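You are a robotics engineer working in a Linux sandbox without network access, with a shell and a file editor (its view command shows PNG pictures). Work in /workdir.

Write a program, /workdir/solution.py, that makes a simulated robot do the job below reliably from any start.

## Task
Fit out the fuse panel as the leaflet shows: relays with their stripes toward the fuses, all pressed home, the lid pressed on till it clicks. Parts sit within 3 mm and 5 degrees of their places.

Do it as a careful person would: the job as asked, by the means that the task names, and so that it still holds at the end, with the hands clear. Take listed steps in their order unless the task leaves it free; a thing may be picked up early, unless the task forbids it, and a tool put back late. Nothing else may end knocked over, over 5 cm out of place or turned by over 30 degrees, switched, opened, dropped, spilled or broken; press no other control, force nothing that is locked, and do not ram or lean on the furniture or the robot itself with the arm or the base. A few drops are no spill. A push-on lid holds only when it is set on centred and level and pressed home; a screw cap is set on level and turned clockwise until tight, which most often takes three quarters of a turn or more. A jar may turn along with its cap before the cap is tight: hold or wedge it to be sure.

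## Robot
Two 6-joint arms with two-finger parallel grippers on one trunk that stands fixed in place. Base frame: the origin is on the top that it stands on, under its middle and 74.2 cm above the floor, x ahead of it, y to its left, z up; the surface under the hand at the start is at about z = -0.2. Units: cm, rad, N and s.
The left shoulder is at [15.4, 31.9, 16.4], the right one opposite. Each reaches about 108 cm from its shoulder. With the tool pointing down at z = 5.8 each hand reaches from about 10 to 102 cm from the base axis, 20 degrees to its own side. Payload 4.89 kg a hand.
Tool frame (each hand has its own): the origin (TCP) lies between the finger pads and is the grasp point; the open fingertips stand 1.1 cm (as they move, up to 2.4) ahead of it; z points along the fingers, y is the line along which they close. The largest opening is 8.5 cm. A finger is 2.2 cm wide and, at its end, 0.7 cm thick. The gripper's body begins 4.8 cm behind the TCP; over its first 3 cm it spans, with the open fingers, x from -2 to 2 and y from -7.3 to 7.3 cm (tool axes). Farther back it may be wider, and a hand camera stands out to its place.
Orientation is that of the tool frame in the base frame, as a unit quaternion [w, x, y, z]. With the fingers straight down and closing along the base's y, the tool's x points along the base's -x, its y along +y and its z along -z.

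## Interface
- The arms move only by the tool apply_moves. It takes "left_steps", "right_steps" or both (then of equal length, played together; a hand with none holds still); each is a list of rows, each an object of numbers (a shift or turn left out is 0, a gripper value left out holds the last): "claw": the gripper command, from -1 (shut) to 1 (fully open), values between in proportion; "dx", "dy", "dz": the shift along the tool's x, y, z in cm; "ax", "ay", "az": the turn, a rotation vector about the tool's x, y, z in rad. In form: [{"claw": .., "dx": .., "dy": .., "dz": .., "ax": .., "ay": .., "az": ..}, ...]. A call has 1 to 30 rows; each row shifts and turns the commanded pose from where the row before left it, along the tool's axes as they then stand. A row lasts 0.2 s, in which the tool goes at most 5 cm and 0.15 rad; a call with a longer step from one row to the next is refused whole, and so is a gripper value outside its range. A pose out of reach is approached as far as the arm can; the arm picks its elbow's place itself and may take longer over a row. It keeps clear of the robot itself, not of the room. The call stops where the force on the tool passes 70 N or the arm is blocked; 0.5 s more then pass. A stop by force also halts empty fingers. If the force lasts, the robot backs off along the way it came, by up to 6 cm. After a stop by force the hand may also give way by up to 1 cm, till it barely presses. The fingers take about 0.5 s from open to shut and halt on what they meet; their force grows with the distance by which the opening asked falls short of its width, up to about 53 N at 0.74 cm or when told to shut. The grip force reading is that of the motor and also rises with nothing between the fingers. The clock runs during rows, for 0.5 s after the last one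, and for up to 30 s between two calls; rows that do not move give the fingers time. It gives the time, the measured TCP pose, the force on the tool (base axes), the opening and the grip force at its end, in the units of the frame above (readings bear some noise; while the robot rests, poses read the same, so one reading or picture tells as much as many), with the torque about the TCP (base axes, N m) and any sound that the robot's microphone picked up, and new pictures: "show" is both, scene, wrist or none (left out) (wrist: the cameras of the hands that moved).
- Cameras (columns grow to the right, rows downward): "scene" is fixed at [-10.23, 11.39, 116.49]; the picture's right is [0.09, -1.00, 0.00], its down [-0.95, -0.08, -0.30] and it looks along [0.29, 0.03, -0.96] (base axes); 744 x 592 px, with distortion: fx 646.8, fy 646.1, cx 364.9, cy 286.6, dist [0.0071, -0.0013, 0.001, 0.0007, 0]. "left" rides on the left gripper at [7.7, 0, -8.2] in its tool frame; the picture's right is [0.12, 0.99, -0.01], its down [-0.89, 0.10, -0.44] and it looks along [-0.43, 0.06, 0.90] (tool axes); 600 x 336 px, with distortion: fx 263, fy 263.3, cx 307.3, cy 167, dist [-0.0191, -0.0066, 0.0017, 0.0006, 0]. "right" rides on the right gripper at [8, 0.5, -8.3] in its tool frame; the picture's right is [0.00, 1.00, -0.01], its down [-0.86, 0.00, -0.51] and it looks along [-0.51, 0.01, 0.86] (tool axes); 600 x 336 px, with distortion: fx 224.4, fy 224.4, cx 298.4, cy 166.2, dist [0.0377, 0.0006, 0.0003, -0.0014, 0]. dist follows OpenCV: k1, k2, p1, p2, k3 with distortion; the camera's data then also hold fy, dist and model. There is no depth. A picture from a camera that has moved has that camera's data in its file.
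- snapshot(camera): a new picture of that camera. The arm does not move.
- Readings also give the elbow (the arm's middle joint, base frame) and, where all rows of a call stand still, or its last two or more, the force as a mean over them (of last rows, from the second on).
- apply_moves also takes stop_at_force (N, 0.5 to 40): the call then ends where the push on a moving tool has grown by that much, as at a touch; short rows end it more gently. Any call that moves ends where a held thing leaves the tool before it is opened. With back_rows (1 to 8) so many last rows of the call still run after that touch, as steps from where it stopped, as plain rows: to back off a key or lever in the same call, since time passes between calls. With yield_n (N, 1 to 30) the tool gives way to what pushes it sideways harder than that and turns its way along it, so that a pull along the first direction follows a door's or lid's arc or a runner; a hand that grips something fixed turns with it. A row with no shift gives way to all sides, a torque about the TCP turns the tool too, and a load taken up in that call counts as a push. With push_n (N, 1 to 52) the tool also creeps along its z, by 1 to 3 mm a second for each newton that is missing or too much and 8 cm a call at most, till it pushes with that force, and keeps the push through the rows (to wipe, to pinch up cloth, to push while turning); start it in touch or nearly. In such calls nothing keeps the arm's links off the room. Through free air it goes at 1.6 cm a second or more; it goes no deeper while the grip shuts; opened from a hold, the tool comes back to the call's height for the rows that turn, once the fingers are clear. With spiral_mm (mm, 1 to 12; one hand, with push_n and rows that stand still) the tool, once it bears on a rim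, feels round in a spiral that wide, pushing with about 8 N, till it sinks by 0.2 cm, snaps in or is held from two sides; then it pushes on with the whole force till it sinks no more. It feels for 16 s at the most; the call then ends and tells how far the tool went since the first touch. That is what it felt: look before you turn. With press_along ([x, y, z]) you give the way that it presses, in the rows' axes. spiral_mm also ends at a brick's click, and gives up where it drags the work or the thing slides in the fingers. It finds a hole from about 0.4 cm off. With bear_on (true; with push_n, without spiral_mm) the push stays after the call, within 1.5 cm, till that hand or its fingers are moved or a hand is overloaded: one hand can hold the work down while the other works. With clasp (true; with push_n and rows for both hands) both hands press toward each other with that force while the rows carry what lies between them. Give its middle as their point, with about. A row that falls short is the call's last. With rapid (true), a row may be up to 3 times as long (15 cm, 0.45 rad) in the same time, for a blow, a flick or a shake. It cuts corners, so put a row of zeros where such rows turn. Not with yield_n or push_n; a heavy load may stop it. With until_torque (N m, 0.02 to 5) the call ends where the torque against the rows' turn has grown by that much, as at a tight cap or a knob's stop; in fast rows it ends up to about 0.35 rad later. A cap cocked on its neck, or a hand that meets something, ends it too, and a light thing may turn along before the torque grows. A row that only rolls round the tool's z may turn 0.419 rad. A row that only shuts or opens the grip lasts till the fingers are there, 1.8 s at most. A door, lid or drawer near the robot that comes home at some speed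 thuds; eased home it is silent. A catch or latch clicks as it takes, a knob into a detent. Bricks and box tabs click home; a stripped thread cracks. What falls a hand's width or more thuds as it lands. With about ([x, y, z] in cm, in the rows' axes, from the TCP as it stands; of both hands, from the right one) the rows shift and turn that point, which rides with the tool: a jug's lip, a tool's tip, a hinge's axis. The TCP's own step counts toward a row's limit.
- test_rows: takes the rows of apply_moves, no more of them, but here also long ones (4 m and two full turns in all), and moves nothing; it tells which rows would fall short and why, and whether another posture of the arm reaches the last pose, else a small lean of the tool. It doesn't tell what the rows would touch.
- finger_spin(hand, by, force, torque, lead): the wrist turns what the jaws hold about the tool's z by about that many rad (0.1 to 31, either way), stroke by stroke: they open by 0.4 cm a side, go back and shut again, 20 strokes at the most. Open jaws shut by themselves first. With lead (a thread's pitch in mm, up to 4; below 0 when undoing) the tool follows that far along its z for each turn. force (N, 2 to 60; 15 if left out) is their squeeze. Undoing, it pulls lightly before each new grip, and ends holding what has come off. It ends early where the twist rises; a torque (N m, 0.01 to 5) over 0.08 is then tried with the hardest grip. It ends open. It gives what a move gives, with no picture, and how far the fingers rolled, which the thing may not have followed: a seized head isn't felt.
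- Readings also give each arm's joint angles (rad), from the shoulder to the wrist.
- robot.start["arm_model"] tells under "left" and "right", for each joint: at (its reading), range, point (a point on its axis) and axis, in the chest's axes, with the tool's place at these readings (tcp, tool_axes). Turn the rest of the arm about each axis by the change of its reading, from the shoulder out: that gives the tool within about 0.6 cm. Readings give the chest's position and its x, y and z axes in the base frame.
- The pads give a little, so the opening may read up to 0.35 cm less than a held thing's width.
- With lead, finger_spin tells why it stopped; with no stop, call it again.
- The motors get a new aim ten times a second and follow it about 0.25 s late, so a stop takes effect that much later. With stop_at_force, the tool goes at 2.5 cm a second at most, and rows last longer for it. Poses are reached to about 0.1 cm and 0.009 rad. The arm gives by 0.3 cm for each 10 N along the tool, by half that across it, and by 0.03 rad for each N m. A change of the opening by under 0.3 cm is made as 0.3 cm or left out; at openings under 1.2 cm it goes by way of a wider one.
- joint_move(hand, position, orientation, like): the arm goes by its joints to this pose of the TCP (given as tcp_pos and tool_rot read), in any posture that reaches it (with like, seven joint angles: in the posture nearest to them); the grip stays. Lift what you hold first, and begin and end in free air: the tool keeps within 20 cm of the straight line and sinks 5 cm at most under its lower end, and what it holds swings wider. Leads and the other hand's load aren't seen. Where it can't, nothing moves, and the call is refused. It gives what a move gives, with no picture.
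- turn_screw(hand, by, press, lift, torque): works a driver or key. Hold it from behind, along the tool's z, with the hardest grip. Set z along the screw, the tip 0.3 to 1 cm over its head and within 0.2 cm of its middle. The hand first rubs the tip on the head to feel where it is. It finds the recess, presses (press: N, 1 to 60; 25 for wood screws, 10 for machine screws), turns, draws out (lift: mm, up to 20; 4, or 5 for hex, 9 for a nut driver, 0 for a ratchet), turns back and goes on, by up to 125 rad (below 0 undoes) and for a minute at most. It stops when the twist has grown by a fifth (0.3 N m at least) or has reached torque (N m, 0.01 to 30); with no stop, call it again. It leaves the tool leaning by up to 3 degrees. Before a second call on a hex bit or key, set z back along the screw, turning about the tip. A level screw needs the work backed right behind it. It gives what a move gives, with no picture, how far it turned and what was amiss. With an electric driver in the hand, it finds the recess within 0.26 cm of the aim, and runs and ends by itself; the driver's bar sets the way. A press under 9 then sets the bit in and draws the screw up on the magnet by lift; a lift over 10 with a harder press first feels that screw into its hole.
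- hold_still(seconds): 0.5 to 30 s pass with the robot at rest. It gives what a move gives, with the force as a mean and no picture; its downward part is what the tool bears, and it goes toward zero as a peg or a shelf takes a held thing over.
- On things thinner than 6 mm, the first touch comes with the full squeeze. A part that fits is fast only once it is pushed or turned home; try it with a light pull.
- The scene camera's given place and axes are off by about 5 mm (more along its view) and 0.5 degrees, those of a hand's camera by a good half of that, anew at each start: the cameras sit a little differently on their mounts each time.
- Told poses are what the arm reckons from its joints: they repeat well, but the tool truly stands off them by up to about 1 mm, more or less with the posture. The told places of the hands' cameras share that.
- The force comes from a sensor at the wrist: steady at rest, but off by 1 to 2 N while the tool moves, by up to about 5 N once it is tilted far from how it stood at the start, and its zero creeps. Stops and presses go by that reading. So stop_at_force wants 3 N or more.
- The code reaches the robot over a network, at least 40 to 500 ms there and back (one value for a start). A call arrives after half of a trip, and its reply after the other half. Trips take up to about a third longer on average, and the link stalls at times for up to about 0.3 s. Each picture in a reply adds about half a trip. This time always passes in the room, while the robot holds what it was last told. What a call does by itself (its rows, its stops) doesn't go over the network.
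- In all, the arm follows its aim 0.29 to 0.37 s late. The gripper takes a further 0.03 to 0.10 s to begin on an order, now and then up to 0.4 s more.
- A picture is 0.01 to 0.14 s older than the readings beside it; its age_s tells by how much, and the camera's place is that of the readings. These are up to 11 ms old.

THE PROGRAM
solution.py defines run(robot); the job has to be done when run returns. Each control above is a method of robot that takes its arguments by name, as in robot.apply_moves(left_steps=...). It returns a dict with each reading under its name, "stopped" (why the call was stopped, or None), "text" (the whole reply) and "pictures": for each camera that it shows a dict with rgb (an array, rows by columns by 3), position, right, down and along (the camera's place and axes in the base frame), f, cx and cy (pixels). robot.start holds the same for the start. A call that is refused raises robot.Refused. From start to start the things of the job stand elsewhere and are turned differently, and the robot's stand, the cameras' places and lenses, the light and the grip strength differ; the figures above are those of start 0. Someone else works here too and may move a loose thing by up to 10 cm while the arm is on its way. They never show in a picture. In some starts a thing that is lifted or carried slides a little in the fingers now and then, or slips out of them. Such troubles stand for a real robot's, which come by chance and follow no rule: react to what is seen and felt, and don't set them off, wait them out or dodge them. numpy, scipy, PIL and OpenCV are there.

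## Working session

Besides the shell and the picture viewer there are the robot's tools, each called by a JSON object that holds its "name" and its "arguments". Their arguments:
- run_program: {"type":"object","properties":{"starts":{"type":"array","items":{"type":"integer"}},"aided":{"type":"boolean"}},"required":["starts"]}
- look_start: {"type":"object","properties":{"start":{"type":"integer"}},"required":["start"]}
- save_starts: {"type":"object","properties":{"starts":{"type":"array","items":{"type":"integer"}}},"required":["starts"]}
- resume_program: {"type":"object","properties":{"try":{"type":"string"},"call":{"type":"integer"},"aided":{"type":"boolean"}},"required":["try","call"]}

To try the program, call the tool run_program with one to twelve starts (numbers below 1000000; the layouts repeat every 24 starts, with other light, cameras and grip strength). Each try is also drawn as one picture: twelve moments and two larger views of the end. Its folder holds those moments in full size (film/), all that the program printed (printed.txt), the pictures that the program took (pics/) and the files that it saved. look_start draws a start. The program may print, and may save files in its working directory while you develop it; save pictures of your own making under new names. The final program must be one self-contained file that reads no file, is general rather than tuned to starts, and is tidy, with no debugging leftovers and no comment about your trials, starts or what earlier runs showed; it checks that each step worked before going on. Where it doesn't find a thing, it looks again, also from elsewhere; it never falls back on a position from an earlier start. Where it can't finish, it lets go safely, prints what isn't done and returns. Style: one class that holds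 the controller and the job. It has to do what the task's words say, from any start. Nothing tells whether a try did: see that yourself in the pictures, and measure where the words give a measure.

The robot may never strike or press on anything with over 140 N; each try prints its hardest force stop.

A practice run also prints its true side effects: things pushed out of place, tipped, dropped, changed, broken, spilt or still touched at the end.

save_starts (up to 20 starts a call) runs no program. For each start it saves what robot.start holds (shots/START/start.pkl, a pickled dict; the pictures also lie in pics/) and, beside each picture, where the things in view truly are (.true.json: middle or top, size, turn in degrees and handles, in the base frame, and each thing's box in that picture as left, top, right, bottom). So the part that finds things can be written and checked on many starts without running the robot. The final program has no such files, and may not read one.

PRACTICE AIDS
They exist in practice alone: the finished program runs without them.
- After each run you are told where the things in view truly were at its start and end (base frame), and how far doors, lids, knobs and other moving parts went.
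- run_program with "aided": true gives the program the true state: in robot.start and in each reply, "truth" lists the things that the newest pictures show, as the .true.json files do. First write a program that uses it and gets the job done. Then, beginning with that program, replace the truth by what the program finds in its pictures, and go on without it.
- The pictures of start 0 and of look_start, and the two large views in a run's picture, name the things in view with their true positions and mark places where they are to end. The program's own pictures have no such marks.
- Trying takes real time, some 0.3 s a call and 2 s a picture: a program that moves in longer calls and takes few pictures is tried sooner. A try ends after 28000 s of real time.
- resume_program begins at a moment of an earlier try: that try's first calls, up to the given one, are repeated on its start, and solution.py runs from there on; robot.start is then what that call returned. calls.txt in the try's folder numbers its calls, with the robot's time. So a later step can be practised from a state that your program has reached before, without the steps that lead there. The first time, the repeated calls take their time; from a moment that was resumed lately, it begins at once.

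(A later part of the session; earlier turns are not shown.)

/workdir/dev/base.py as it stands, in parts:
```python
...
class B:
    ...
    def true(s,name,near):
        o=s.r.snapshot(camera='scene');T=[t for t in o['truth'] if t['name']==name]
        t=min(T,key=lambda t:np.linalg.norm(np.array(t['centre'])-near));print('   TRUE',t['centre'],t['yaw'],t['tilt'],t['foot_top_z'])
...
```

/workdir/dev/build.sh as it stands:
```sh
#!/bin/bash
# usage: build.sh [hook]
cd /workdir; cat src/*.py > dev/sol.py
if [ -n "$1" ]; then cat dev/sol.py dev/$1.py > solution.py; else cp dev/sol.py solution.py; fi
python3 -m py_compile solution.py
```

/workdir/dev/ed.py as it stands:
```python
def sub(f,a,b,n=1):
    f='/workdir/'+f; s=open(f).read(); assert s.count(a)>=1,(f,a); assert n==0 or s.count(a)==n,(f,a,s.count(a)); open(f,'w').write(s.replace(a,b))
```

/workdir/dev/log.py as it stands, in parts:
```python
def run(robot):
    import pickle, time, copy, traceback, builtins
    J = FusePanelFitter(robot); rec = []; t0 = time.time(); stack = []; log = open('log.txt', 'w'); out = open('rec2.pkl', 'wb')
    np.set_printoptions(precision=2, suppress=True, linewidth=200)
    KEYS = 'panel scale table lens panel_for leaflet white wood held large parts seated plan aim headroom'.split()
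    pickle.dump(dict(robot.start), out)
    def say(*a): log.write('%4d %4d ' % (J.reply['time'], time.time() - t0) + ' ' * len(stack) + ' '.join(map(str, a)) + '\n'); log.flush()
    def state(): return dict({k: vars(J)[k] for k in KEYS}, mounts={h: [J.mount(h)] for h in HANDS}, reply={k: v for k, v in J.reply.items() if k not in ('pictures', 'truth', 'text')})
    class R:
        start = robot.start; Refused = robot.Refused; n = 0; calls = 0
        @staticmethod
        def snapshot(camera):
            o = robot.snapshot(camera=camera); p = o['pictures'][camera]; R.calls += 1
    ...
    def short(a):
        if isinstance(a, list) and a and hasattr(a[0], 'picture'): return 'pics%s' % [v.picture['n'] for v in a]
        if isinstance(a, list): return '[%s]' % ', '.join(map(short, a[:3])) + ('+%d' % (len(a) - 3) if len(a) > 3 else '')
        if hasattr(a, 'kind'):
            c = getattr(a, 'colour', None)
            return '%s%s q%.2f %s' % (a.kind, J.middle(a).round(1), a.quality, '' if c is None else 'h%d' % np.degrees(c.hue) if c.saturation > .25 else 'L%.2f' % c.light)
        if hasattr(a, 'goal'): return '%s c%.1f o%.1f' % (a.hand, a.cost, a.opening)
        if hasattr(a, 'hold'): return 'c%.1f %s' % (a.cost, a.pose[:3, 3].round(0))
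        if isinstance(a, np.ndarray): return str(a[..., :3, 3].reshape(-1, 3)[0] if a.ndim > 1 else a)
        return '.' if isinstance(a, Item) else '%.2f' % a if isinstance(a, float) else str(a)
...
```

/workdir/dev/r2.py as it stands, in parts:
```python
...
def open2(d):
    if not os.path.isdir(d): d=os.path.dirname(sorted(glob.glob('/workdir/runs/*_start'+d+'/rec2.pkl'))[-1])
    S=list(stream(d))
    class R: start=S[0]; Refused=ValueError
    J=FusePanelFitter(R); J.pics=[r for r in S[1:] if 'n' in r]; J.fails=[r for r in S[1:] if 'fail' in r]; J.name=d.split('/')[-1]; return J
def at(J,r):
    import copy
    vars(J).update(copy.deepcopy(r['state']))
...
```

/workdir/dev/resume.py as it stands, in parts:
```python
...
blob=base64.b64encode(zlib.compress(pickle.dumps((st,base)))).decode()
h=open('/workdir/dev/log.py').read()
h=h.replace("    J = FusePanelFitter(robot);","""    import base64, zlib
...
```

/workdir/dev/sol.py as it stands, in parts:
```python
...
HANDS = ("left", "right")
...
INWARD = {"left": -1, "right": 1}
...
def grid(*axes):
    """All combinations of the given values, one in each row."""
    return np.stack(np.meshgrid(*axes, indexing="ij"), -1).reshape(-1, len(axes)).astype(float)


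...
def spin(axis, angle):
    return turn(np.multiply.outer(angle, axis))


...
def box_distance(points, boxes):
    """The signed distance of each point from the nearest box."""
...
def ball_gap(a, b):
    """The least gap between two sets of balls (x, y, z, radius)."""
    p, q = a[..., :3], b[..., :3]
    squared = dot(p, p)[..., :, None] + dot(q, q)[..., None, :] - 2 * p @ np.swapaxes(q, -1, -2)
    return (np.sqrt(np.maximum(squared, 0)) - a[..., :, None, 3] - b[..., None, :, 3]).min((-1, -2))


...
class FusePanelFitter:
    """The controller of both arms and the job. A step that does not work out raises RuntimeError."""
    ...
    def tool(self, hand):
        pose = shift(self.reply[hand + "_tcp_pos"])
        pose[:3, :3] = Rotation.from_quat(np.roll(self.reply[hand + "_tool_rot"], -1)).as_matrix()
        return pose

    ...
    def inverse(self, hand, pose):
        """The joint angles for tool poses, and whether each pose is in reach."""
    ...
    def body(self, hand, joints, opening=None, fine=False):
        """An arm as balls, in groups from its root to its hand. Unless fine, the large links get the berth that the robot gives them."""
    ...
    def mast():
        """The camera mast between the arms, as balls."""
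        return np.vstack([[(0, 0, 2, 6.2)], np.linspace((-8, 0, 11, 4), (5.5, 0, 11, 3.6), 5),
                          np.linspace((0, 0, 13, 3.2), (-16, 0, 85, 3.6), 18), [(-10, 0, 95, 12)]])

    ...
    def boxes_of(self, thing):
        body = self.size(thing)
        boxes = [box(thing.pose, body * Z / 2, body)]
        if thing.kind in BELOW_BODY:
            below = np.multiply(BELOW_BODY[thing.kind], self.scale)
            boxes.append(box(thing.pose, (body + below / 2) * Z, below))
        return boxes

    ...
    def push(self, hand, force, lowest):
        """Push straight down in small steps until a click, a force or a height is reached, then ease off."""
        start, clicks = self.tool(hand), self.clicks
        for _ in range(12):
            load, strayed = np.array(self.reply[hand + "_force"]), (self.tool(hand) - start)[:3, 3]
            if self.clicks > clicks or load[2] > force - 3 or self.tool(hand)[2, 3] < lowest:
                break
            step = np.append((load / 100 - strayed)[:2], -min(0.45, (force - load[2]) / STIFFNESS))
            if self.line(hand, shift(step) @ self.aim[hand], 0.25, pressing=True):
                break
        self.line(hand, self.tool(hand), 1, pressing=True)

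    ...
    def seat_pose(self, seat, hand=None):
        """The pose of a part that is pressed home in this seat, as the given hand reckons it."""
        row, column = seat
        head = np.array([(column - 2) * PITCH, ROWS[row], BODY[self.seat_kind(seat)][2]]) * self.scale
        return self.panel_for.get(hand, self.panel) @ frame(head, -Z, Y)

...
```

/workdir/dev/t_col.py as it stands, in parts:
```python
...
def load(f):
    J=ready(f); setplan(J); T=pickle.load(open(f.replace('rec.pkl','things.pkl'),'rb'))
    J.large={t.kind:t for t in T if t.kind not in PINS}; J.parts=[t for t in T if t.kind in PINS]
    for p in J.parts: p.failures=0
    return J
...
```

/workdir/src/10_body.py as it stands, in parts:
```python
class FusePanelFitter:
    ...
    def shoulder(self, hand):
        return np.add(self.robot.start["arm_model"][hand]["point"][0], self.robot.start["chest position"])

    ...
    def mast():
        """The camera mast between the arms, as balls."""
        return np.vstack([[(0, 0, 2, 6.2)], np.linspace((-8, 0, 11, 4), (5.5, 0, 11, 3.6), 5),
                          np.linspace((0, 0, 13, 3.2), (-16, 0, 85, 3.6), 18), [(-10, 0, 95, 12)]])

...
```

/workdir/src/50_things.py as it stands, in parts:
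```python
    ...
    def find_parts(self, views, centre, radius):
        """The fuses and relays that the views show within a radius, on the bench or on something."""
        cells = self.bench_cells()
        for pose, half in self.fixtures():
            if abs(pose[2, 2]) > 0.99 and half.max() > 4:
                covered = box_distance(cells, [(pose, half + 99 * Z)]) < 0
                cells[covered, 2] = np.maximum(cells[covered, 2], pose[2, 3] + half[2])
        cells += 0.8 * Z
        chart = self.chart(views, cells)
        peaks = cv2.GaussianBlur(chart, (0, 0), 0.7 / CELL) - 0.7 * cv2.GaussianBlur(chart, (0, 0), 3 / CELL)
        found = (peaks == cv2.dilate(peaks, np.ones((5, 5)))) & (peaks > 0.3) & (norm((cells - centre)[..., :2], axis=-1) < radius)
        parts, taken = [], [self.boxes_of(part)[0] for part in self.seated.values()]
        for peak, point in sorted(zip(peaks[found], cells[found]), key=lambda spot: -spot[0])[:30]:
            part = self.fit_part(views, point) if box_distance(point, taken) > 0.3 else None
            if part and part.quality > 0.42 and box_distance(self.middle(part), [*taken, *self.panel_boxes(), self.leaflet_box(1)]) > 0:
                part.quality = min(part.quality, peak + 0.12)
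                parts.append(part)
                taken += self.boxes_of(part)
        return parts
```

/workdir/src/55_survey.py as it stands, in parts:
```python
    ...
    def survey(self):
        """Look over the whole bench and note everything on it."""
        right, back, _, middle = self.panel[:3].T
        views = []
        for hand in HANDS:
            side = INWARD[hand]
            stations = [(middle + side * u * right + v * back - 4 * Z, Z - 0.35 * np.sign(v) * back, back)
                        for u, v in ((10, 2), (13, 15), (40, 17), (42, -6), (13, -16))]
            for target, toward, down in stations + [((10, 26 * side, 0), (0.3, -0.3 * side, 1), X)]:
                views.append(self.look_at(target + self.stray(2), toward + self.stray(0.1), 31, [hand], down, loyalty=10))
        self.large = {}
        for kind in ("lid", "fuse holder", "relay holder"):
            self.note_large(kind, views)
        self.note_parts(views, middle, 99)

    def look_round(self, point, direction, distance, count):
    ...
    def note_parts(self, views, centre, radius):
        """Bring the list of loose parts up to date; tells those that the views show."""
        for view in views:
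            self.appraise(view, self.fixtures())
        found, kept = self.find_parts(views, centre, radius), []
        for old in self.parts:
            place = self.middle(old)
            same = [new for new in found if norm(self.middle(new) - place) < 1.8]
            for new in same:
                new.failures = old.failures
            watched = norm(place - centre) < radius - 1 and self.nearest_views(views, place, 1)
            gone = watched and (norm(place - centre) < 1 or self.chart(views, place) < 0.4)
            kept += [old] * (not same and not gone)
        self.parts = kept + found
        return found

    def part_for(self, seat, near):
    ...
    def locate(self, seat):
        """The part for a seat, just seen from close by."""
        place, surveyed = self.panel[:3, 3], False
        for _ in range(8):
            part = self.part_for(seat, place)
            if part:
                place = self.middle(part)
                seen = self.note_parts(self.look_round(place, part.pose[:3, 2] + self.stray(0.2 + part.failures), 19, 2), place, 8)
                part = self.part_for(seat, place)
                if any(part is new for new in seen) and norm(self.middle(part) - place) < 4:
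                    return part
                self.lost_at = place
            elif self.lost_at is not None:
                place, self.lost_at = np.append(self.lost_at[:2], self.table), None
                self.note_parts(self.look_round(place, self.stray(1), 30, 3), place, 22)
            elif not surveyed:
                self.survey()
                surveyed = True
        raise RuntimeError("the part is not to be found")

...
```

```bash
cd /workdir && cat dev/t_mast.py; cat src/60_grasp.py; grep -n "!!" runs/022_start64/log.txt | head -20
```

```text
import sys,time; sys.path.insert(0,'/workdir/dev')
from r2 import *
np.set_printoptions(precision=1,suppress=True,linewidth=200)
J=open2(sys.argv[1]); pt=np.array([4,0,10.]); C=[]
for r in J.pics:
    p=r['picture']; v=Item(picture=p,pose=J.told_pose(p)); c=J.project(v,pt); d=v.pose[:3,3]-pt
    if 70<c[0]<530 and 40<c[1]<230 and norm(d)<36 and r['n']>11: C.append((norm(d),r['n'],unit(d)))
C.sort(key=lambda c:c[0]); S=[]
for c in C:
    if all(norm(c[2]-s[2])>.35 for s in S): S.append(c)
ims=[]
for d,n,u in S[:8]:
    v=pic(J,n); c=J.project(v,pt); k=d/12; M=np.float32([[k,0,200-k*c[0]],[0,k,200-k*c[1]]]); im=cv2.warpAffine(np.uint8(255*(v.picture['rgb'][...,::-1]/255)**.6),M,(400,400),flags=cv2.INTER_CUBIC)
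    for x in range(0,11,2):
        q=J.project(v,np.array([x,0,11.]))*k+M[:,2]; cv2.circle(im,tuple(map(int,q)),2,(0,255,255),-1)
    cv2.putText(im,'%d %s'%(n,v.pose[:3,3].round()),(5,20),0,.5,(0,255,0),1); ims.append(im)
ims+=[0*ims[0]]*(-len(ims)%4); cv2.imwrite('/workdir/tmp/a.png',np.vstack([np.hstack(ims[i:i+4]) for i in range(0,len(ims),4)]))

    # ------------------------------------------------------------------ picking up and setting down

    def best_reach(self, hand, goals, costs, opening, boxes, best=None):
        """Improve on the best choice so far with the cheapest of these tool poses that the hand can go straight in to."""
        best = best or Item(cost=np.inf, hand=None)
        joints, reached = self.inverse(hand, goals[:, None] @ shift(np.outer((-STANDOFF, 0), Z)))
        reached = reached.all(1) & (np.abs(joints[:, 0] - joints[:, 1]).max(1) < 0.7)
        costs = np.where(reached, costs + 0.15 * self.effort(self.joints(hand), joints[:, 0]), np.inf)
        balls = self.hand_balls(opening, fine=True)
        wanted = np.clip(0.75 - 0.1 * balls[:, 2], 0.5, 1.5)
        for batch in np.array_split(np.argsort(costs), len(costs) // 60 + 1):
            batch = batch[costs[batch] < best.cost]
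            if not len(batch):
                break
            arm_room = self.clearance(hand, joints[batch], opening, hand_too=False).min(1)
            batch, arm_room = batch[arm_room > -1], arm_room[arm_room > -1]
            if len(batch):
                near = [piece for piece in boxes if box_distance(goals[batch, :3, 3], [piece]).min() < 4 + 2 * piece[1].max()]
                points = carry(goals[batch, None] @ shift(np.outer((-3, 0), Z)), balls[:, :3])
                room = np.minimum(box_distance(points, near), points[..., 2] - self.table + 9 * (balls[:, 2] > -2))
                room = ((room - balls[:, 3]) / wanted).min((1, 2))
                totals = np.where(room > 0, costs[batch] + 3 * ramp(room, 1, 0) ** 2 + np.interp(arm_room, (-1, 0, 1.5), (12, 1, 0)), np.inf)
                if totals.min() < best.cost:
                    best = Item(cost=totals.min(), hand=hand, goal=goals[batch[totals.argmin()]], opening=opening)
        return best

    def approach(self, choice, opening=None):
        self.travel(choice.hand, choice.goal @ shift(-STANDOFF * Z), opening, choice.goal)

    def span(self, thing, axis):
        """A thing's width along one of its axes, and the point that ends midway between the jaws."""
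        size = self.size(thing) + abs(axis[2]) * BELOW_BODY[thing.kind][2] * self.scale * Z
        return np.abs(axis) @ size, size * Z / 2

    @staticmethod
    def by_head(grip):
        """Whether a part can be plugged in as it is held: from above, with the fingers between the rows."""
        return (grip[..., 2, 2] > 0.95) & (np.abs(grip[..., 1, 1]) > 0.9)

    def pad_contact(self, thing, holds, width):
        """For tool poses in a thing's frame: the area that both pads bear on, and how much they leave free below its head."""
        pads = carry(holds, grid((-width / 2, width / 2), np.linspace(-1, 1, 11), self.tip(width) - np.arange(0.1, 3.2, 0.2))[:, (1, 0, 2)])
        size = self.size(thing)
        depth = size / 2 - np.abs(pads - size * Z / 2) + 9 * (np.abs(holds[..., None, :3, 1]) > 0.8)
        areas = [0.04 * pad.sum(-1) for pad in np.split(ramp(depth.min(-1), -0.1, 0.1), 2, -1)]
        return np.minimum(*areas), np.where(depth[..., :2].min(-1) > -0.3, pads[..., 2], 9).min(-1) - 0.1

    def grasps(self, thing, axis):
        """Tool poses that close on a thing along one of its axes, and how poor each is."""
        (width, centre), size = self.span(thing, axis), self.size(thing)
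        bottom = self.middle(thing)[2] - np.abs(thing.pose[2, :3]) @ size / 2
        floor = (bottom if bottom > self.table + 0.4 else self.table) + 0.15
        turns = grid(np.arange(32) * np.pi / 16, (0, -0.1, 0.1, -0.25, 0.25), (0, -0.25, 0.25))
        holds = frame(centre, np.roll(axis, 1), axis) @ spin(Y, turns[:, 0]) @ spin(Z, turns[:, 2]) @ spin(X, turns[:, 1])
        downward = -(thing.pose @ holds)[:, 2, 2]
        costs = 2.5 * (1 - downward) + np.abs(turns) @ (0, 5, 10)
        places = grid(np.arange(-1.5, 1.6, 0.25), [0], np.arange(-0.3, 1, 0.3) - self.tip(width))
        holds, costs = (holds[downward > 0.45, None] @ shift(places)).reshape(-1, 4, 4), np.repeat(costs[downward > 0.45], len(places))
        goals = thing.pose @ holds
        tips = carry(goals, grid((-1.1, 1.1), (-width / 2 - 1, width / 2 + 1), [self.tip(width)]))
        raised = np.maximum(floor - tips[..., 2].min(1), 0) / -goals[:, 2, 2]
        distinct = (raised < 0.3) | (np.resize(places[:, 2], len(holds)) == places[0, 2])
        holds, costs = (holds @ shift(-np.outer(raised, Z)))[distinct], costs[distinct]
        area, free = self.pad_contact(thing, holds, width)
        ready = self.by_head(holds) | (thing.kind == "lid")
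        passable = (axis[2] == 0) & (holds[:, 2, 2] < 0.22) & (free > 0.48 * size[2])
        aside, ahead = carry(inv(holds), [centre])[:, 0, ::2].T
        costs += np.where(ready, np.abs(aside) + np.abs(self.tip(width) - ahead - 0.6) + 20 * (1 - holds[:, 2, 2]) * (thing.kind != "lid"),
                          np.where(passable, 3 * np.maximum(holds[:, 2, 2], 0), 6 + 2 * axis[2]))
        usable = area > 0.4
        goals = thing.pose @ holds[usable, None] @ spin(Z, (0, np.pi))
        return goals.reshape(-1, 4, 4), np.repeat(costs[usable] + 1 / area[usable], 2)

    def plan_grasp(self, thing):
        best, boxes = None, self.obstacles(thing)
        for axis in [Y] if thing.kind == "lid" else [X, Y, Z]:
            goals, costs = self.grasps(thing, axis)
            costs += 0.5 * thing.failures * self.random.uniform(size=len(costs))
            for (play, extra), hand in product(((1.8, 0), (1.1, 0.5), (0.6, 1.5)), HANDS):
                best = self.best_reach(hand, goals, costs + extra, self.span(thing, axis)[0] + play, boxes, best)
        return best

    def close_on(self, hand, thing, pose):
        """Shut the jaws on a thing at this pose. They centre it, and turn it parallel to the pads unless they stay wider than it is."""
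        grip, before = inv(self.tool(hand)) @ pose, self.opening(hand)
        axis = np.eye(3)[np.abs(grip[1, :3]).argmax()]
        lean = np.cross(grip[:3, :3] @ axis * np.sign(grip[1, :3] @ axis), Y)
        (span, centre), width = self.span(thing, axis), self.jaws(hand, 0)
        if not self.size(thing) @ axis - 0.45 < width < span + 0.3 + 2 * norm(lean):
            self.jaws(hand, before)
            raise RuntimeError(f"the jaws did not close on the {thing.kind}")
        pivot = carry(grip, [centre])[0]
        grip = shift(pivot * (1, 0, 1)) @ turn(lean * ramp(width - span, 0.3, 0.1)) @ shift(-pivot) @ grip
        self.held[hand] = Item(**{**vars(thing), "grip": grip, "width": width})

    def release(self, hand, play):
        thing, self.held[hand] = self.held[hand], None
        thing.pose = self.tool(hand) @ thing.grip
        self.jaws(hand, thing.width + play)
        return thing

    def pick_up(self, thing, choice):
        """Take hold of a thing as planned and lift it; tells the hand."""
        hand = choice.hand
        if hand is None:
            raise RuntimeError(f"the {thing.kind} is out of reach")
        self.approach(choice, choice.opening)
        view = self.look(hand)
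        self.appraise(view, [])
        spots = carry(thing.pose, grid((-0.25, 0.25), (-0.25, 0.25), (0.25, 0.75)) * self.size(thing))
        if np.sum(self.in_sight(view, spots, view.depth) & (self.chart([view], spots) < 0.3)) > 3:
            raise RuntimeError(f"the {thing.kind} is no longer where it was")
        short = self.creep(hand, choice.goal)
        if short > 0.5:
            raise RuntimeError("the fingers met something on the way down")
        if short:
            self.line(hand, self.aim[hand] @ shift(-0.2 * Z))
        self.close_on(hand, thing, thing.pose)
        self.parts = [part for part in self.parts if part is not thing]
        self.large.pop(thing.kind, None)
        pins = self.boxes_of(thing)[1][0][:3, 3]
        for holder in self.large.values():
            if holder.kind != "lid" and thing.pose[2, 2] < -0.7 and box_distance(pins, self.boxes_of(holder)) < 0.3:
                self.hold_down(OTHER[hand], holder, pins)
        self.back_out(hand)
        self.back_out(OTHER[hand])
        return hand

    def fingertip_poses(self, spots, leans):
        """Tool poses that set the shut fingertips on these spots from above, and a cost for the lean of each."""
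        heading, lean, roll = grid(np.arange(16) * np.pi / 8, leans, (0, np.pi)).T
        poses = shift(spots)[:, None] @ spin(Z, heading) @ spin(Y, np.pi + lean) @ spin(Z, roll) @ shift(-self.tip(0) * Z)
        return poses.reshape(-1, 4, 4), np.tile(3 * lean, len(spots))

    def hold_down(self, hand, holder, pins):
        """Set the fingertips on a holder, so that it stays behind when a part is pulled out of it."""
        spots = carry(holder.pose, grid(np.linspace(-0.4, 0.4, 9), [0], [-0.5]) * self.size(holder))
        goals, costs = self.fingertip_poses(spots, (0.3, 0.6, 0.85))
        gaps = ball_gap(self.body(hand, self.inverse(hand, goals)[0], 0).all, self.arm_balls(OTHER[hand]))
        costs += np.where(gaps > 1, 0.3 * norm(goals[:, :3, 3] - pins, axis=1), np.inf)
        choice = self.best_reach(hand, goals, costs, 0, self.obstacles(holder))
        if choice.hand:
            self.approach(choice, 0)
            self.creep(hand, shift(-1.5 * Z) @ choice.goal)

    def free_places(self, room):
        """Level poses on the bench, and a cost that is low where it is clear and easy to reach."""
        cells = self.bench_cells()[::5, ::5].reshape(-1, 3)
        costs = np.maximum(room - box_distance(cells, self.obstacles()), 0) + norm((cells - 36 * X) * (0.16, 0.06, 0), axis=1)
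        best, angles = np.argsort(costs)[:25], np.arange(12) * np.pi / 6
        return (shift(cells[best, None]) @ spin(Z, angles)).reshape(-1, 4, 4), np.repeat(costs[best], len(angles))

    def set_down(self, hand):
        """Put what a hand holds on a clear part of the bench."""
        thing = self.held[hand]
        thing.pose = min(CUBE_TURNS, key=lambda rest: (rest @ inv(thing.grip))[2, 2])
        lowest = min(pose[2, 3] - np.abs(pose[2, :3]) @ half for pose, half in self.boxes_of(thing))
        fingers = carry_balls(thing.pose @ inv(thing.grip), self.hand_balls(thing.width, fine=True))
        lowest = min(lowest, np.min(fingers[:, 2] - fingers[:, 3]))
        places, costs = self.free_places(14 if thing.kind == "lid" else 7)
        goals = places @ shift((0.05 - lowest) * Z - self.middle(thing) * (1, 1, 0)) @ thing.pose @ inv(thing.grip)
        choice = self.best_reach(hand, goals, costs, thing.width + 1.5, self.obstacles())
        if choice.hand is None:
            raise RuntimeError(f"there is no place to set the {thing.kind} down")
        self.approach(choice)
        self.creep(hand, choice.goal)
        self.release(hand, 1.5)
        if thing.kind == "lid":
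            self.large["lid"] = thing
        else:
            self.parts.append(thing)
        self.back_out(hand)

    def plan_shove(self, part):
        """Where to set the shut fingertips down behind a hemmed-in part, and the stroke that takes it to open bench."""
        middle, boxes = self.middle(part), self.obstacles(part)
        outline = np.vstack([carry(pose, grid(*[(-1, 0, 1)] * 3) * half) for pose, half in self.boxes_of(part)])
        outline[:, 2] = middle[2]
        posts = np.vstack([self.posts(hand) for hand in HANDS])
        level = min(part.pose[:3, :3].T, key=lambda axis: abs(axis[2])) * (1, 1, 0)
        lengths, best = np.arange(0, 10, 0.5), Item(cost=np.inf, hand=None)
        for eighth in range(8):
            way = spin(Z, eighth * np.pi / 4)[:3, :3] @ unit(level)
            places = outline + lengths[:, None, None] * way
            gaps = np.minimum(box_distance(places, boxes).min(1), ball_gap(np.insert(places, 3, 3, -1), posts) / 2)
            gains = (np.minimum(gaps, 2.2) - gaps[0] - 0.05 * lengths) * (np.minimum.accumulate(gaps) > min(gaps[0], 0) - 0.25)
            if gains.max() < 0.3:
                continue
            behind = np.max((middle - outline) @ way) + 1.4
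            stroke = (lengths[gains.argmax()] + 0.6) * way
            goals, costs = self.fingertip_poses(middle - behind * way + np.outer((-0.2, 0.1), Z), (0, 0.3))
            swept = [(shift(-share * stroke) @ pose, half) for pose, half in boxes for share in (0, 0.33, 0.67, 1)]
            for hand in HANDS:
                best = self.best_reach(hand, goals, costs + eighth % 2 - 2 * gains.max(), 0, swept, best)
                vars(best).setdefault("stroke", stroke)
        return best

    def shove_clear(self, part):
        choice = self.plan_shove(part)
        hand = choice.hand
        if hand is None:
            raise RuntimeError(f"the {part.kind} is out of the fingers' reach")
        self.approach(choice, 0)
        if self.creep(hand, choice.goal):
            self.line(hand, shift(0.2 * Z) @ self.aim[hand])
        self.creep(hand, shift(choice.stroke) @ self.aim[hand])
        self.way_out[hand] = self.aim[hand] @ shift(-STANDOFF * Z)
        self.back_out(hand)
        part.pose = shift(0.7 * choice.stroke) @ part.pose
9: 166  151  !! fit_seat the part is not to be found call 80 pic 36
13: 231  209  !! fit_seat the part is not to be found call 106 pic 48
17: 295  260  !! fit_seat the part is not to be found call 134 pic 60
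21: 357  312  !! fit_seat the part is not to be found call 160 pic 72
57: 602  493  !! fit_seat the part is not to be found call 263 pic 103
61: 664  536  !! fit_seat the part is not to be found call 291 pic 115
65: 728  581  !! fit_seat the part is not to be found call 319 pic 127
69: 790  627  !! fit_seat the part is not to be found call 347 pic 139
91: 953  740  !! fit_seat the part is not to be found call 421 pic 163
95:1017  786  !! fit_seat the part is not to be found call 447 pic 175
99:1078  831  !! fit_seat the part is not to be found call 475 pic 187
103:1140  878  !! fit_seat the part is not to be found call 502 pic 199
107:1202  929  !! fit_seat the part is not to be found call 529 pic 211
111:1262  979  !! fit_seat the part is not to be found call 555 pic 223
115:1324 1028  !! fit_seat the part is not to be found call 583 pic 235
119:1389 1079  !! fit_seat the part is not to be found call 609 pic 247
123:1452 1131  !! fit_seat the part is not to be found call 636 pic 259
308:2518 1877   !! pick_up the jaws did not close on the fuse call 1083 pic 354
360:2779 2078   !! plug_in the left hand cannot bring the fuse to its place call 1202 pic 382
372:2849 2125   !! plug_in the right hand cannot bring the fuse to its place call 1233 pic 389
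```

```bash
cd /workdir && python3 dev/t_mast.py 64
```

```text
(no output)
```

View /workdir/tmp/a.png

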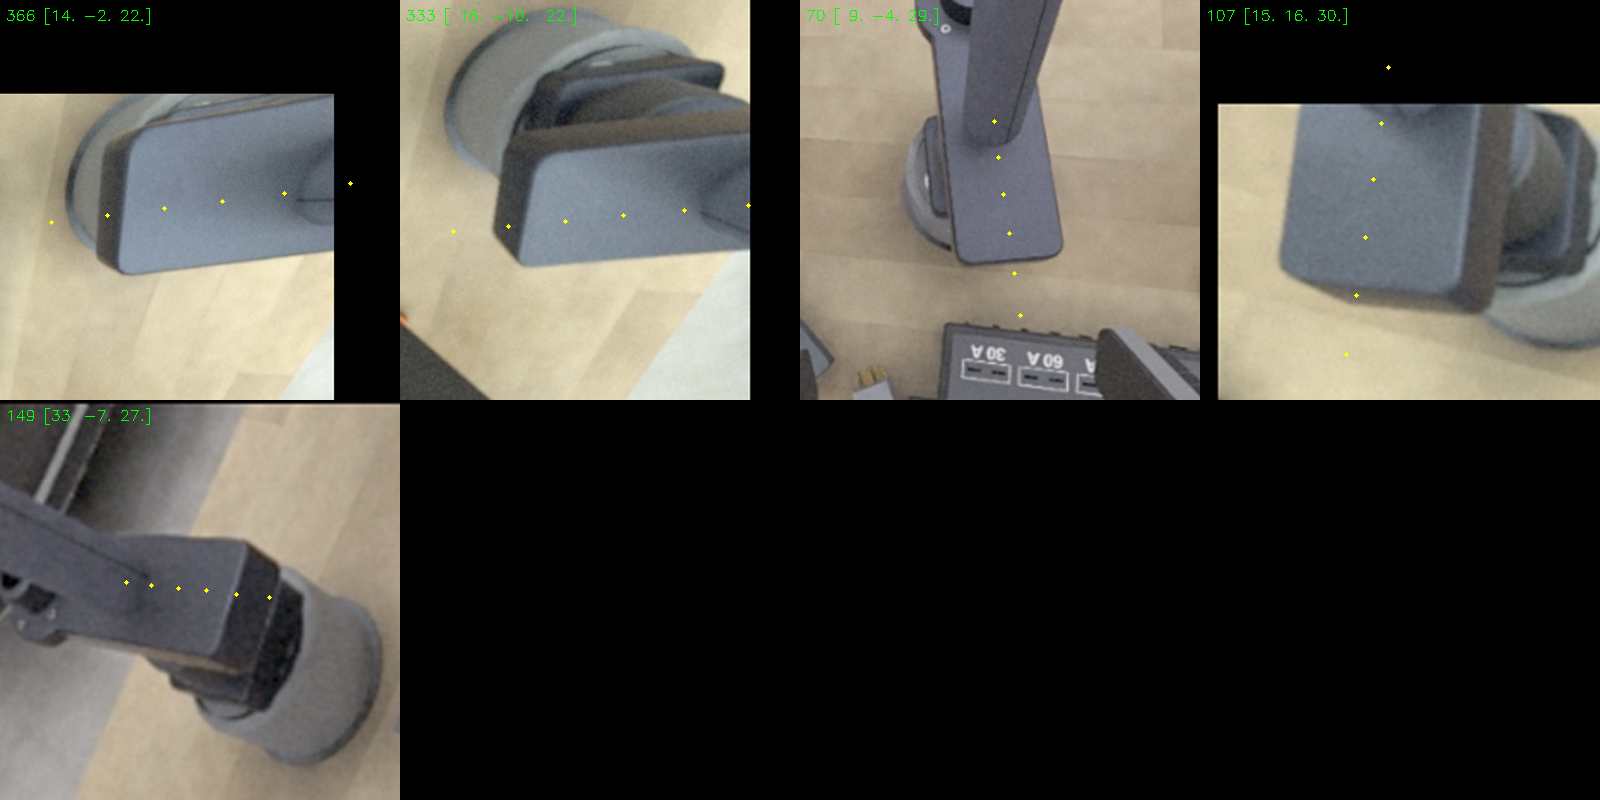

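```bash
cd /workdir && cat > dev/t_m2.py <<'EOF'
import sys; sys.path.insert(0,'/workdir/dev')
from r2 import *
import re
np.set_printoptions(precision=2,suppress=True,linewidth=200)
def new():
    return np.vstack([[(0, 0, 2, 6.2)], np.linspace((-8, 0, 11, 4), (0, 0, 10, 4), 3), grid((3, 5.8), (-1.1, 1.1), [9.5], [2.2]),
                          np.linspace((0, 0, 13, 3.2), (-16, 0, 85, 3.6), 18), [(-10, 0, 95, 12)]])
for f in sorted(glob.glob('/workdir/runs/017_*/probe.pkl')):
    st,out=pickle.load(open(f,'rb'))
    class R: start=st
    J=FusePanelFitter(R)
    for o in out:
        if o['k']!=2: continue
        q=J.inverse(o['h'],o['poses'][-1])[0]; a=J.body(o['h'],q,o['w']); M=J.mast()
        g=np.array([ball_gap(a.all,M[i:i+1]) for i in range(len(M))])
        if g.argmin()<6: print(o['h'],g.argmin(),'%.1f %.1f'%(g.min(),ball_gap(a.all,new())),o['poses'][-1][:3,3],o['text'][:150].replace('\n',' '))
J=open2('64')
for r in J.fails:
    if 'cannot bring' in r['fail']:
        at(J,r); h=[h for h in HANDS if J.held[h]][0]; t=J.held[h]
        for home in J.seat_pose((2,4),h)@spin(Z,[0,np.pi]):
            q,ok=J.inverse(h,home@inv(t.grip)); a=J.body(h,q,t.width)
            print(h,ok,a.tool[:3,3],ball_gap(a.all,J.mast()),ball_gap(a.all,new()),ball_gap(J.body(h,q,t.width+.9).all,new()))
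EOF
python3 dev/t_m2.py | cut -c1-190 | head -70
```

```text
right 4 -0.1 -0.3 [-1.3   9.28  8.31] every row is in reach
right 5 -0.5 1.8 [ 13.25 -11.28  20.33] every row is in reach
right 5 -1.5 -0.7 [18.7  18.83  9.21] every row is in reach
right 5 -1.1 0.1 [ 8.93 -7.62 11.95] every row is in reach
right 0 -1.8 -1.8 [ 3.53 -9.67  3.96] right hand would fall short: row 30 (row 30: the arm would meet the robot's body; short by 0.6 cm and 0.0 rad; no clear posture reaches the last pose 
right 5 -1.8 -0.2 [ 7.71 -3.52  6.37] every row is in reach
right 5 -0.9 -0.8 [11.46  5.03  1.84] every row is in reach
right 5 -0.9 0.5 [21.64  2.79  5.19] every row is in reach
right 5 -1.1 0.1 [  4.47 -15.23  15.73] every row is in reach
right 5 -0.9 0.8 [10.42  0.23 13.33] every row is in reach
right 5 -0.3 1.3 [17.77 -5.09 13.06] every row is in reach
right 5 -0.5 2.1 [ 7.17 -2.58 16.26] every row is in reach
right 5 -1.0 1.5 [25.34 19.3  13.06] every row is in reach
right 5 -1.5 0.5 [ 9.08 -2.13 14.36] every row is in reach
right 5 -0.2 1.9 [14.44  5.03  5.62] every row is in reach
right 4 -1.6 -1.3 [  7.04 -11.69   8.13] every row is in reach
right 5 -1.0 -0.3 [33.91 13.2   9.81] every row is in reach
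right 5 -0.7 1.0 [17.43  4.6   7.65] every row is in reach
right 5 -0.6 1.6 [34.13 10.55  6.69] every row is in reach
left 5 -1.4 0.3 [ 2.51  5.74 14.15] every row is in reach
left 5 -0.3 1.3 [ 6.13 -6.25 15.41] every row is in reach
left 5 -0.1 -0.2 [ 4.82 11.83  4.33] every row is in reach
left 5 -1.6 -0.4 [10.9   3.56  2.51] every row is in reach
left 5 -0.2 1.1 [ 8.98 -1.68 17.2 ] every row is in reach
left 5 -0.6 0.8 [15.43 -4.55  5.15] every row is in reach
left 5 -1.4 -0.6 [17.94  6.45  1.48] every row is in reach
left 5 -1.7 1.0 [ 7.39 -3.09 15.6 ] every row is in reach
left 5 -1.5 0.0 [ 5.1   2.62 11.84] every row is in reach
left 5 -1.6 -1.0 [14.15 -3.18  4.13] every row is in reach
left 5 -1.5 -0.0 [11.65 -1.57  9.3 ] every row is in reach
left 5 -0.1 0.2 [11.82  9.21  6.61] every row is in reach
left 5 -1.0 0.7 [12.71  3.78 11.3 ] every row is in reach
left 5 -2.0 -1.6 [ 8.13 -5.33  7.1 ] every row is in reach
left 5 -1.4 -0.5 [ 2.59 -6.13 11.79] every row is in reach
left 5 -1.0 1.2 [10.56  3.62 14.06] every row is in reach
left 5 -0.9 0.3 [ 9.8   0.56 11.41] every row is in reach
left 5 -1.2 1.4 [10.27 -0.62 13.48] every row is in reach
left 5 -0.1 2.5 [ 5.59  6.47 15.21] every row is in reach
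left 5 -1.0 1.2 [12.   -7.68 11.55] every row is in reach
left 5 -0.0 1.0 [ 29.24 -18.41  13.77] every row is in reach
left 5 -1.3 0.6 [15.07 -3.5   7.45] every row is in reach
right 5 -0.8 0.1 [21.73 -1.59  8.59] every row is in reach
right 4 -1.0 -0.6 [  4.64 -13.4    5.55] every row is in reach
right 5 -0.2 1.4 [ 9.02 -3.98 15.48] every row is in reach
right 5 -2.3 -1.9 [5.73 7.83 0.68] every row is in reach
right 5 -0.4 0.1 [12.49  0.1   8.45] every row is in reach
right 0 -1.9 -1.9 [4.73 5.39 2.16] right hand would fall short: row 27, 28, 29, 30 (row 27: the arm would meet the robot's body; short by 0.6 cm and 0.0 rad; no clear posture reaches th
right 5 -0.3 0.3 [-1.12 10.81 15.42] every row is in reach
right 5 -1.1 -0.4 [17.04 -2.23  6.22] every row is in reach
right 5 -0.6 0.6 [27.6  16.71  6.3 ] every row is in reach
right 5 -1.5 0.8 [14.1   4.21  4.96] every row is in reach
right 5 -0.7 0.1 [10.47  0.43  7.07] every row is in reach
right 5 -1.8 -0.6 [15.58  1.78  3.7 ] every row is in reach
right 5 -0.5 1.8 [14.93  1.9   8.  ] every row is in reach
right 5 -0.6 0.4 [  6.03 -10.07   5.3 ] every row is in reach
right 5 -0.6 -0.9 [7.43 0.02 6.07] every row is in reach
right 5 -1.0 1.1 [16.49  8.18  6.81] every row is in reach
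right 5 -1.9 -1.6 [10.05 26.71  4.48] right hand would fall short: row 22, 23, 24, 25, 26, 27, 28, 29, 30 (row 22: the arm would meet the other arm; short by 0.6 cm and 0.0 rad; no clear p
right 5 -0.3 1.9 [ 8.72 -2.57 15.49] every row is in reach
right 5 -1.2 -0.9 [11.9   1.57  0.68] every row is in reach
left 5 -0.3 1.7 [16.01 -5.64  6.05] every row is in reach
left 5 -0.8 -0.2 [ 10.56 -20.     0.57] every row is in reach
left 5 -1.2 -0.9 [12.7  -0.24  3.57] every row is in reach
left 5 -0.2 1.2 [ 7.56  2.31 17.93] every row is in reach
left 5 -1.6 0.3 [ 2.24 12.45 20.94] every row is in reach
left 5 -1.5 0.5 [  3.86 -10.07  13.83] every row is in reach
left 5 -0.7 0.7 [ 5.4 -6.7 11.7] every row is in reach
left 5 -1.7 -0.0 [18.17 -5.45  6.57] every row is in reach
left 5 -0.4 0.3 [17.95  7.54  9.21] every row is in reach
left 5 -1.1 0.7 [ 8.61  0.2  15.51] every row is in reach
```

```bash
cd /workdir && python3 dev/t_m2.py | cut -c1-150 | grep -v "every row" | tail -22
```

```text
right True [13.71 -0.97  6.77] -1.4053249693273226 0.892103512441861 0.7652024647600273
right True [13.73 -0.87  6.77] -1.3880715597854874 0.9294461714245728 0.803526851333606
left True [13.77 -0.95  6.91] -1.27936553421678 0.9964174522820208 0.8729397653549125
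left True [13.77 -0.96  6.91] -1.278567500424387 0.997144278030639 0.8737719133431803
right True [13.73 -0.9   6.77] -1.408279696272805 0.8935079468009643 0.7659383263515123
right True [13.72 -0.94  6.77] -1.3806520087651841 0.9306264294578659 0.8056521445237408
left True [13.77 -0.97  6.79] -1.3605550544173868 0.9423580163600365 0.8132639348094379
left True [13.78 -0.94  6.79] -1.3539210166821438 0.9569361113828787 0.828334049766946
right True [13.73 -0.9   6.7 ] -1.4235032843942519 0.905287832121112 0.7772391538279955
right True [13.72 -0.94  6.7 ] -1.451531112345219 0.8592437166760103 0.7289225724237367
right True [13.73 -0.91  6.91] -1.3002067481535895 0.9848706357750112 0.8647982828672252
right True [13.72 -0.93  6.91] -1.3117451183991182 0.9643307778162891 0.8434195529263837
left True [13.79 -0.88  6.88] -1.284950439071336 1.0081031928522561 0.8842176212555914
left True [13.76 -1.03  6.88] -1.3022211589052364 0.9647788416412473 0.8398794658719613
right True [13.71 -0.97  6.84] -1.355474089621759 0.9328491807744115 0.8093635589353365
right True [13.73 -0.87  6.84] -1.3511912445346406 0.9494988624678937 0.8259136502596363
left True [13.76 -1.03  6.87] -1.3153331257505405 0.9627375305081873 0.8366776287129554
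left True [13.79 -0.88  6.87] -1.2969149221220988 1.0087161063280137 0.8837497256637104
right True [13.72 -0.95  6.77] -1.4025879330005582 0.8960771099538407 0.7692235147425475
right True [13.73 -0.89  6.77] -1.3839086889526184 0.9301297973716753 0.8046258239257256
left True [13.77 -0.99  6.73] -1.4022299234286275 0.9053990023338523 0.7733388449248775
left True [13.78 -0.92  6.73] -1.3826779596155054 0.9445969568458654 0.8141695498934753
```

```bash
cd /workdir && python3 - <<'EOF'
import sys; sys.path.insert(0,'dev')
from ed import sub
sub('src/10_body.py','''np.linspace((-8, 0, 11, 4), (5.5, 0, 11, 3.6), 5),
''','''np.linspace((-8, 0, 11, 4), (0, 0, 10, 4), 3), grid((3, 5.8), (-1.1, 1.1), [9.5], [2.2]),
''')
EOF
grep -n -A3 "def mast" src/10_body.py; cat dev/ed.py dev/cover.py dev/t_peaks.py; ls shots | wc -l; ls shots/16 shots/16/pics
```

```text
128:    def mast():
129-        """The camera mast between the arms, as balls."""
130-        return np.vstack([[(0, 0, 2, 6.2)], np.linspace((-8, 0, 11, 4), (0, 0, 10, 4), 3), grid((3, 5.8), (-1.1, 1.1), [9.5], [2.2]),
131-                          np.linspace((0, 0, 13, 3.2), (-16, 0, 85, 3.6), 18), [(-10, 0, 95, 12)]])
def sub(f,a,b,n=1):
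    f='/workdir/'+f; s=open(f).read(); assert s.count(a)>=1,(f,a); assert n==0 or s.count(a)==n,(f,a,s.count(a)); open(f,'w').write(s.replace(a,b))
import sys,time; sys.path.insert(0,'/workdir/dev')
from r2 import *
np.set_printoptions(precision=2,suppress=True,linewidth=200)
ims=[]
for s in sys.argv[1:]:
    J=open2(s); N=[r['n'] for r in J.pics if r['tag']==('get_bearings','survey')]
    V=[pic(J,n) for n in N]; at(J,J.pics[N[-1]+1])
    for v in V: J.appraise(v,J.fixtures())
    C=J.bench_cells()+0.8*Z; W=np.array([J.in_sight(v,C,v.depth)/np.sum((C-v.pose[:3,3])**2,-1) for v in V])
    col=np.array([J.sample(v.picture['rgb'],J.project(v,C)) for v in V]); im=np.take_along_axis(col,W.argmax(0)[None,...,None],0)[0][...,::-1].copy()
    im[W.max(0)<1/50**2]//=2; im[W.max(0)==0]=(0,0,255)
    ims.append(cv2.resize(im.transpose(1,0,2)[::-1],None,fx=2.5,fy=2.5))
    if s=='64':
        pt=np.array((-1.7,-35.6,1.2)); print([(v.n,round(norm(v.pose[:3,3]-pt))) for v in J.nearest_views(V,pt,9)],J.chart(V,pt+grid((-1,0,1),(-1,0,1),[0])))
cv2.imwrite('/workdir/tmp/a.png',np.hstack(ims))
import sys,time; sys.path.insert(0,'/workdir/dev')
from r2 import *
np.set_printoptions(precision=1,suppress=True,linewidth=200)
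for s in sys.argv[1:]:
    s,_,k=s.partition(':'); k=int(k or 0)
    J=open2(s); N=[r['n'] for r in J.pics if r['tag'][-1]=='survey'][12*k:12*k+12]
    V=[pic(J,n) for n in N]; at(J,J.pics[N[-1]+1]); f=J.fit_part; out=[]
    def g(views,point):
        p=f(views,point)
        if not p or p.quality<0.6: out.append('%s %s'%(point,p and '%s %.2f'%(p.kind,p.quality)))
        return p
    J.fit_part=g; J.parts=[]; P=J.note_parts(V,J.panel[:3,3],99); print(s,len(P),'minq %.2f'%min(p.quality for p in P),out)
28
shots/16:
pics
start.pkl

shots/16/pics:
000_left.json
000_left.png
000_left.true.json
000_right.json
000_right.png
000_right.true.json
000_scene.json
000_scene.png
000_scene.true.json
```

```bash
cd /workdir && python3 - <<'EOF'
import json,glob,numpy as np
for s in range(24):
    T={}
    for f in glob.glob('shots/%d/pics/*.true.json'%s):
        d=json.load(open(f)); L=d if isinstance(d,list) else d.get('things',d)
        for t in L: T[t['name']+str(np.round(t.get('centre',t.get('top')),0))]=t
    P=[(t['name'],np.round(t.get('centre',t.get('top')),0)) for t in T.values()]
    small=[(n,c) for n,c in P if n.split()[-1] in('fuse','relay')]
    print(s,len(small),[ (c[:2].tolist()) for n,c in P if 'panel' in n and 'lid' not in n][:1],[(n.split()[-1][0],c[:2].tolist()) for n,c in small if c[0]<9 or abs(c[1])>55 or c[0]>62])
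EOF
python3 dev/cover.py 64 66; grep -n "lost_at" src/*.py
```

```text
0 13 [[63.0, 11.0]] []
1 15 [] [('f', [8.0, -7.0]), ('f', [6.0, 14.0]), ('f', [7.0, 7.0])]
2 15 [] []
3 14 [[64.0, -6.0]] []
4 15 [] [('f', [6.0, 17.0])]
5 15 [] []
6 15 [] []
7 15 [] [('r', [4.0, -27.0])]
8 15 [] [('r', [20.0, -60.0])]
9 15 [] [('r', [5.0, -24.0])]
10 15 [] [('f', [7.0, 7.0])]
11 14 [[66.0, 12.0]] [('r', [8.0, -25.0])]
12 15 [] [('r', [2.0, -20.0])]
13 13 [[61.0, -12.0]] []
14 13 [[62.0, -5.0]] [('f', [7.0, -7.0]), ('f', [2.0, 17.0])]
15 0 [] []
16 13 [[55.0, 0.0]] [('f', [5.0, 25.0])]
17 14 [[60.0, 10.0]] []
18 15 [] [('r', [6.0, -23.0])]
19 14 [[64.0, 10.0]] []
20 12 [[63.0, 1.0]] []
21 11 [[63.0, 5.0]] []
22 14 [[60.0, 16.0]] [('f', [8.0, 3.0]), ('f', [8.0, 13.0]), ('f', [-0.0, 31.0]), ('r', [7.0, -13.0])]
23 12 [[64.0, 1.0]] [('r', [5.0, -13.0])]
[(17, 40), (22, 43), (18, 45)] [1.   0.37 0.   1.   0.27 0.   0.   0.   0.  ]
src/10_body.py:28:        self.lost_at = None
src/20_motion.py:95:                self.held[side], self.lost_at = None, self.tool(side)[:3, 3]
src/55_survey.py:100:                self.lost_at = place
src/55_survey.py:101:            elif self.lost_at is not None:
src/55_survey.py:102:                place, self.lost_at = np.append(self.lost_at[:2], self.table), None
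src/55_survey.py:112:            if "lid" not in self.large and self.lost_at is None:
src/55_survey.py:114:                self.lost_at = self.panel[:3, 3]
src/55_survey.py:115:            place = self.middle(self.large.pop("lid")) if "lid" in self.large else self.lost_at
src/55_survey.py:116:            place, self.lost_at = np.append(place[:2], self.table + 5), None
src/80_job.py:55:        self.lost_at = home[:3, 3]
```

View /workdir/tmp/a.png

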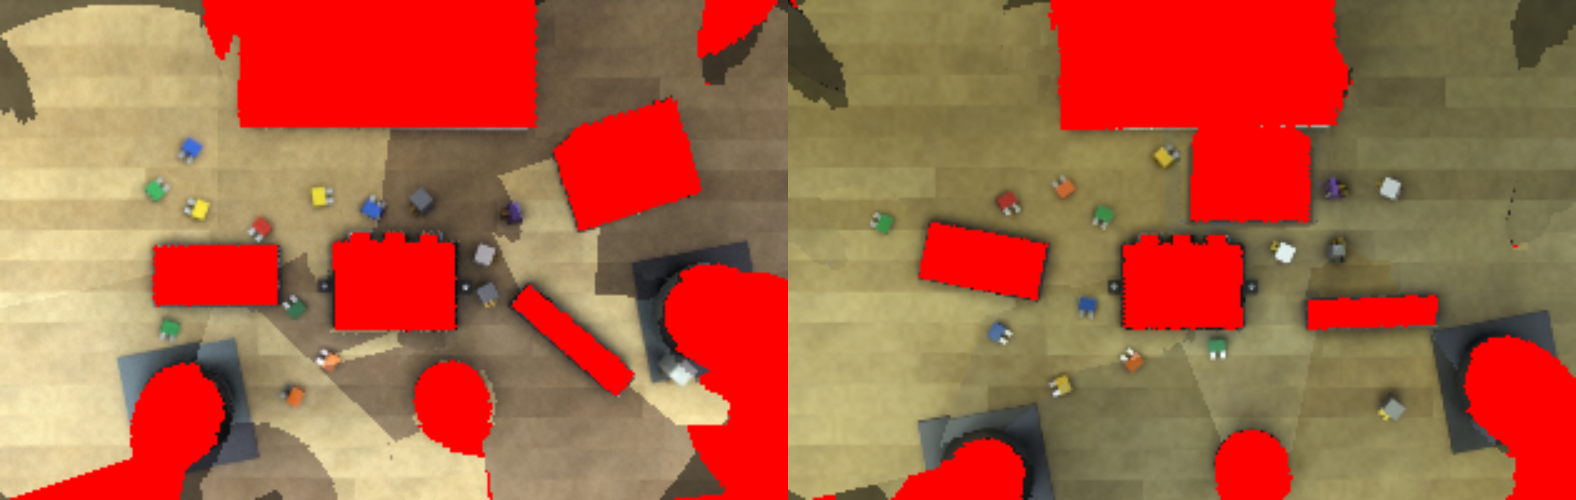

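```bash
cd /workdir && python3 - <<'EOF'
import sys; sys.path.insert(0,'dev')
from ed import sub
sub('src/10_body.py','''        self.lost_at = None
''','''        self.lost_at = None
        self.hunches = []
''')
sub('src/50_things.py','''        """The fuses and relays that the views show within a radius, on the bench or on something."""''',
'''        """The fuses and relays that the views show within a radius, and the spots where something shows that fits neither."""''')
sub('src/50_things.py','''                taken += self.boxes_of(part)
        return parts
''','''                taken += self.boxes_of(part)
        return parts, [point for point in cells[found] if box_distance(point, taken) > 2]
''')
sub('src/55_survey.py','''        self.large = {}
        for kind in''','''        self.large = {}
        self.hunches = [self.shoulder(hand) + (x, y * INWARD[hand], 0) for x, y in ((9, -9), (-9, -9), (-9, 9)) for hand in HANDS]
        for kind in''')
sub('src/55_survey.py','''        """Look over the whole bench and note everything on it."""''','''        """Look over the whole bench and note everything on it. The corners that the arms hide are left for when a part is missing."""''')
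sub('src/55_survey.py','''        found, kept = self.find_parts(views, centre, radius), []
''','''        (found, unclear), kept = self.find_parts(views, centre, radius), []
        self.hunches += unclear * (radius > 50)
''')
sub('src/55_survey.py','''            elif self.lost_at is not None:
                place, self.lost_at = np.append(self.lost_at[:2], self.table), None
                self.note_parts''','''            elif self.lost_at is not None or self.hunches:
                place = self.hunches.pop() if self.lost_at is None else self.lost_at
                place, self.lost_at = np.append(place[:2], self.table + 1), None
                self.note_parts''')
sub('src/55_survey.py','''        for _ in range(8):
            part = self.part_for''','''        for _ in range(12):
            part = self.part_for''')
sub('dev/log.py',"aim headroom'","aim headroom hunches'")
EOF
dev/build.sh log; python3 dev/t_peaks.py 64 66 52
```

```text
64 14 minq 0.66 ['[ -2.6 -37.5   0.8] None']
66 16 minq 0.42 ['[51.7 -4.5  5.1] relay 0.38', '[52.3 -0.9  5.1] relay 0.42', '[ 50.3 -11.9   5.1] relay 0.38']
52 15 minq 0.70 ['[22.5  1.6  4.1] relay 0.36', '[24.1 -9.1  4.1] relay 0.36']
```

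```bash
cd /workdir && python3 - <<'EOF'
import sys; sys.path.insert(0,'dev')
from ed import sub
sub('src/55_survey.py','''        self.hunches = [self.shoulder(hand) + (x, y * INWARD[hand], 0) for x, y in ((9, -9), (-9, -9), (-9, 9)) for hand in HANDS]
''','')
sub('src/55_survey.py','''        self.note_parts(views, middle, 99)
''','''        corners = [self.shoulder(hand) + (x, y * INWARD[hand], 0) for x, y in ((9, -9), (-9, -9), (-9, 9)) for hand in HANDS]
        self.hunches = corners + self.note_parts(views, middle, 99)[1]
''')
sub('src/55_survey.py','''        self.hunches += unclear * (radius > 50)
''','')
sub('src/55_survey.py','''tells those that the views show."""''','''tells those that the views show, and the unclear spots."""''')
sub('src/55_survey.py','''        return found
''','''        return found, unclear
''')
sub('src/55_survey.py','''                seen = self.note_parts(''','''                seen, _ = self.note_parts(''')
sub('dev/log.py',"        if hasattr(a, 'kind'):","        if isinstance(a, tuple) and isinstance(a[0], list): return short(a[0]) + ' ?%d' % len(a[1]) * bool(a[1])\n        if hasattr(a, 'kind'):")
sub('dev/t_peaks.py',"99); print","99)[0]; print")
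EOF
dev/build.sh log; python3 dev/t_peaks.py 64
```

```text
64 14 minq 0.66 ['[ -2.6 -37.5   0.8] None']
```

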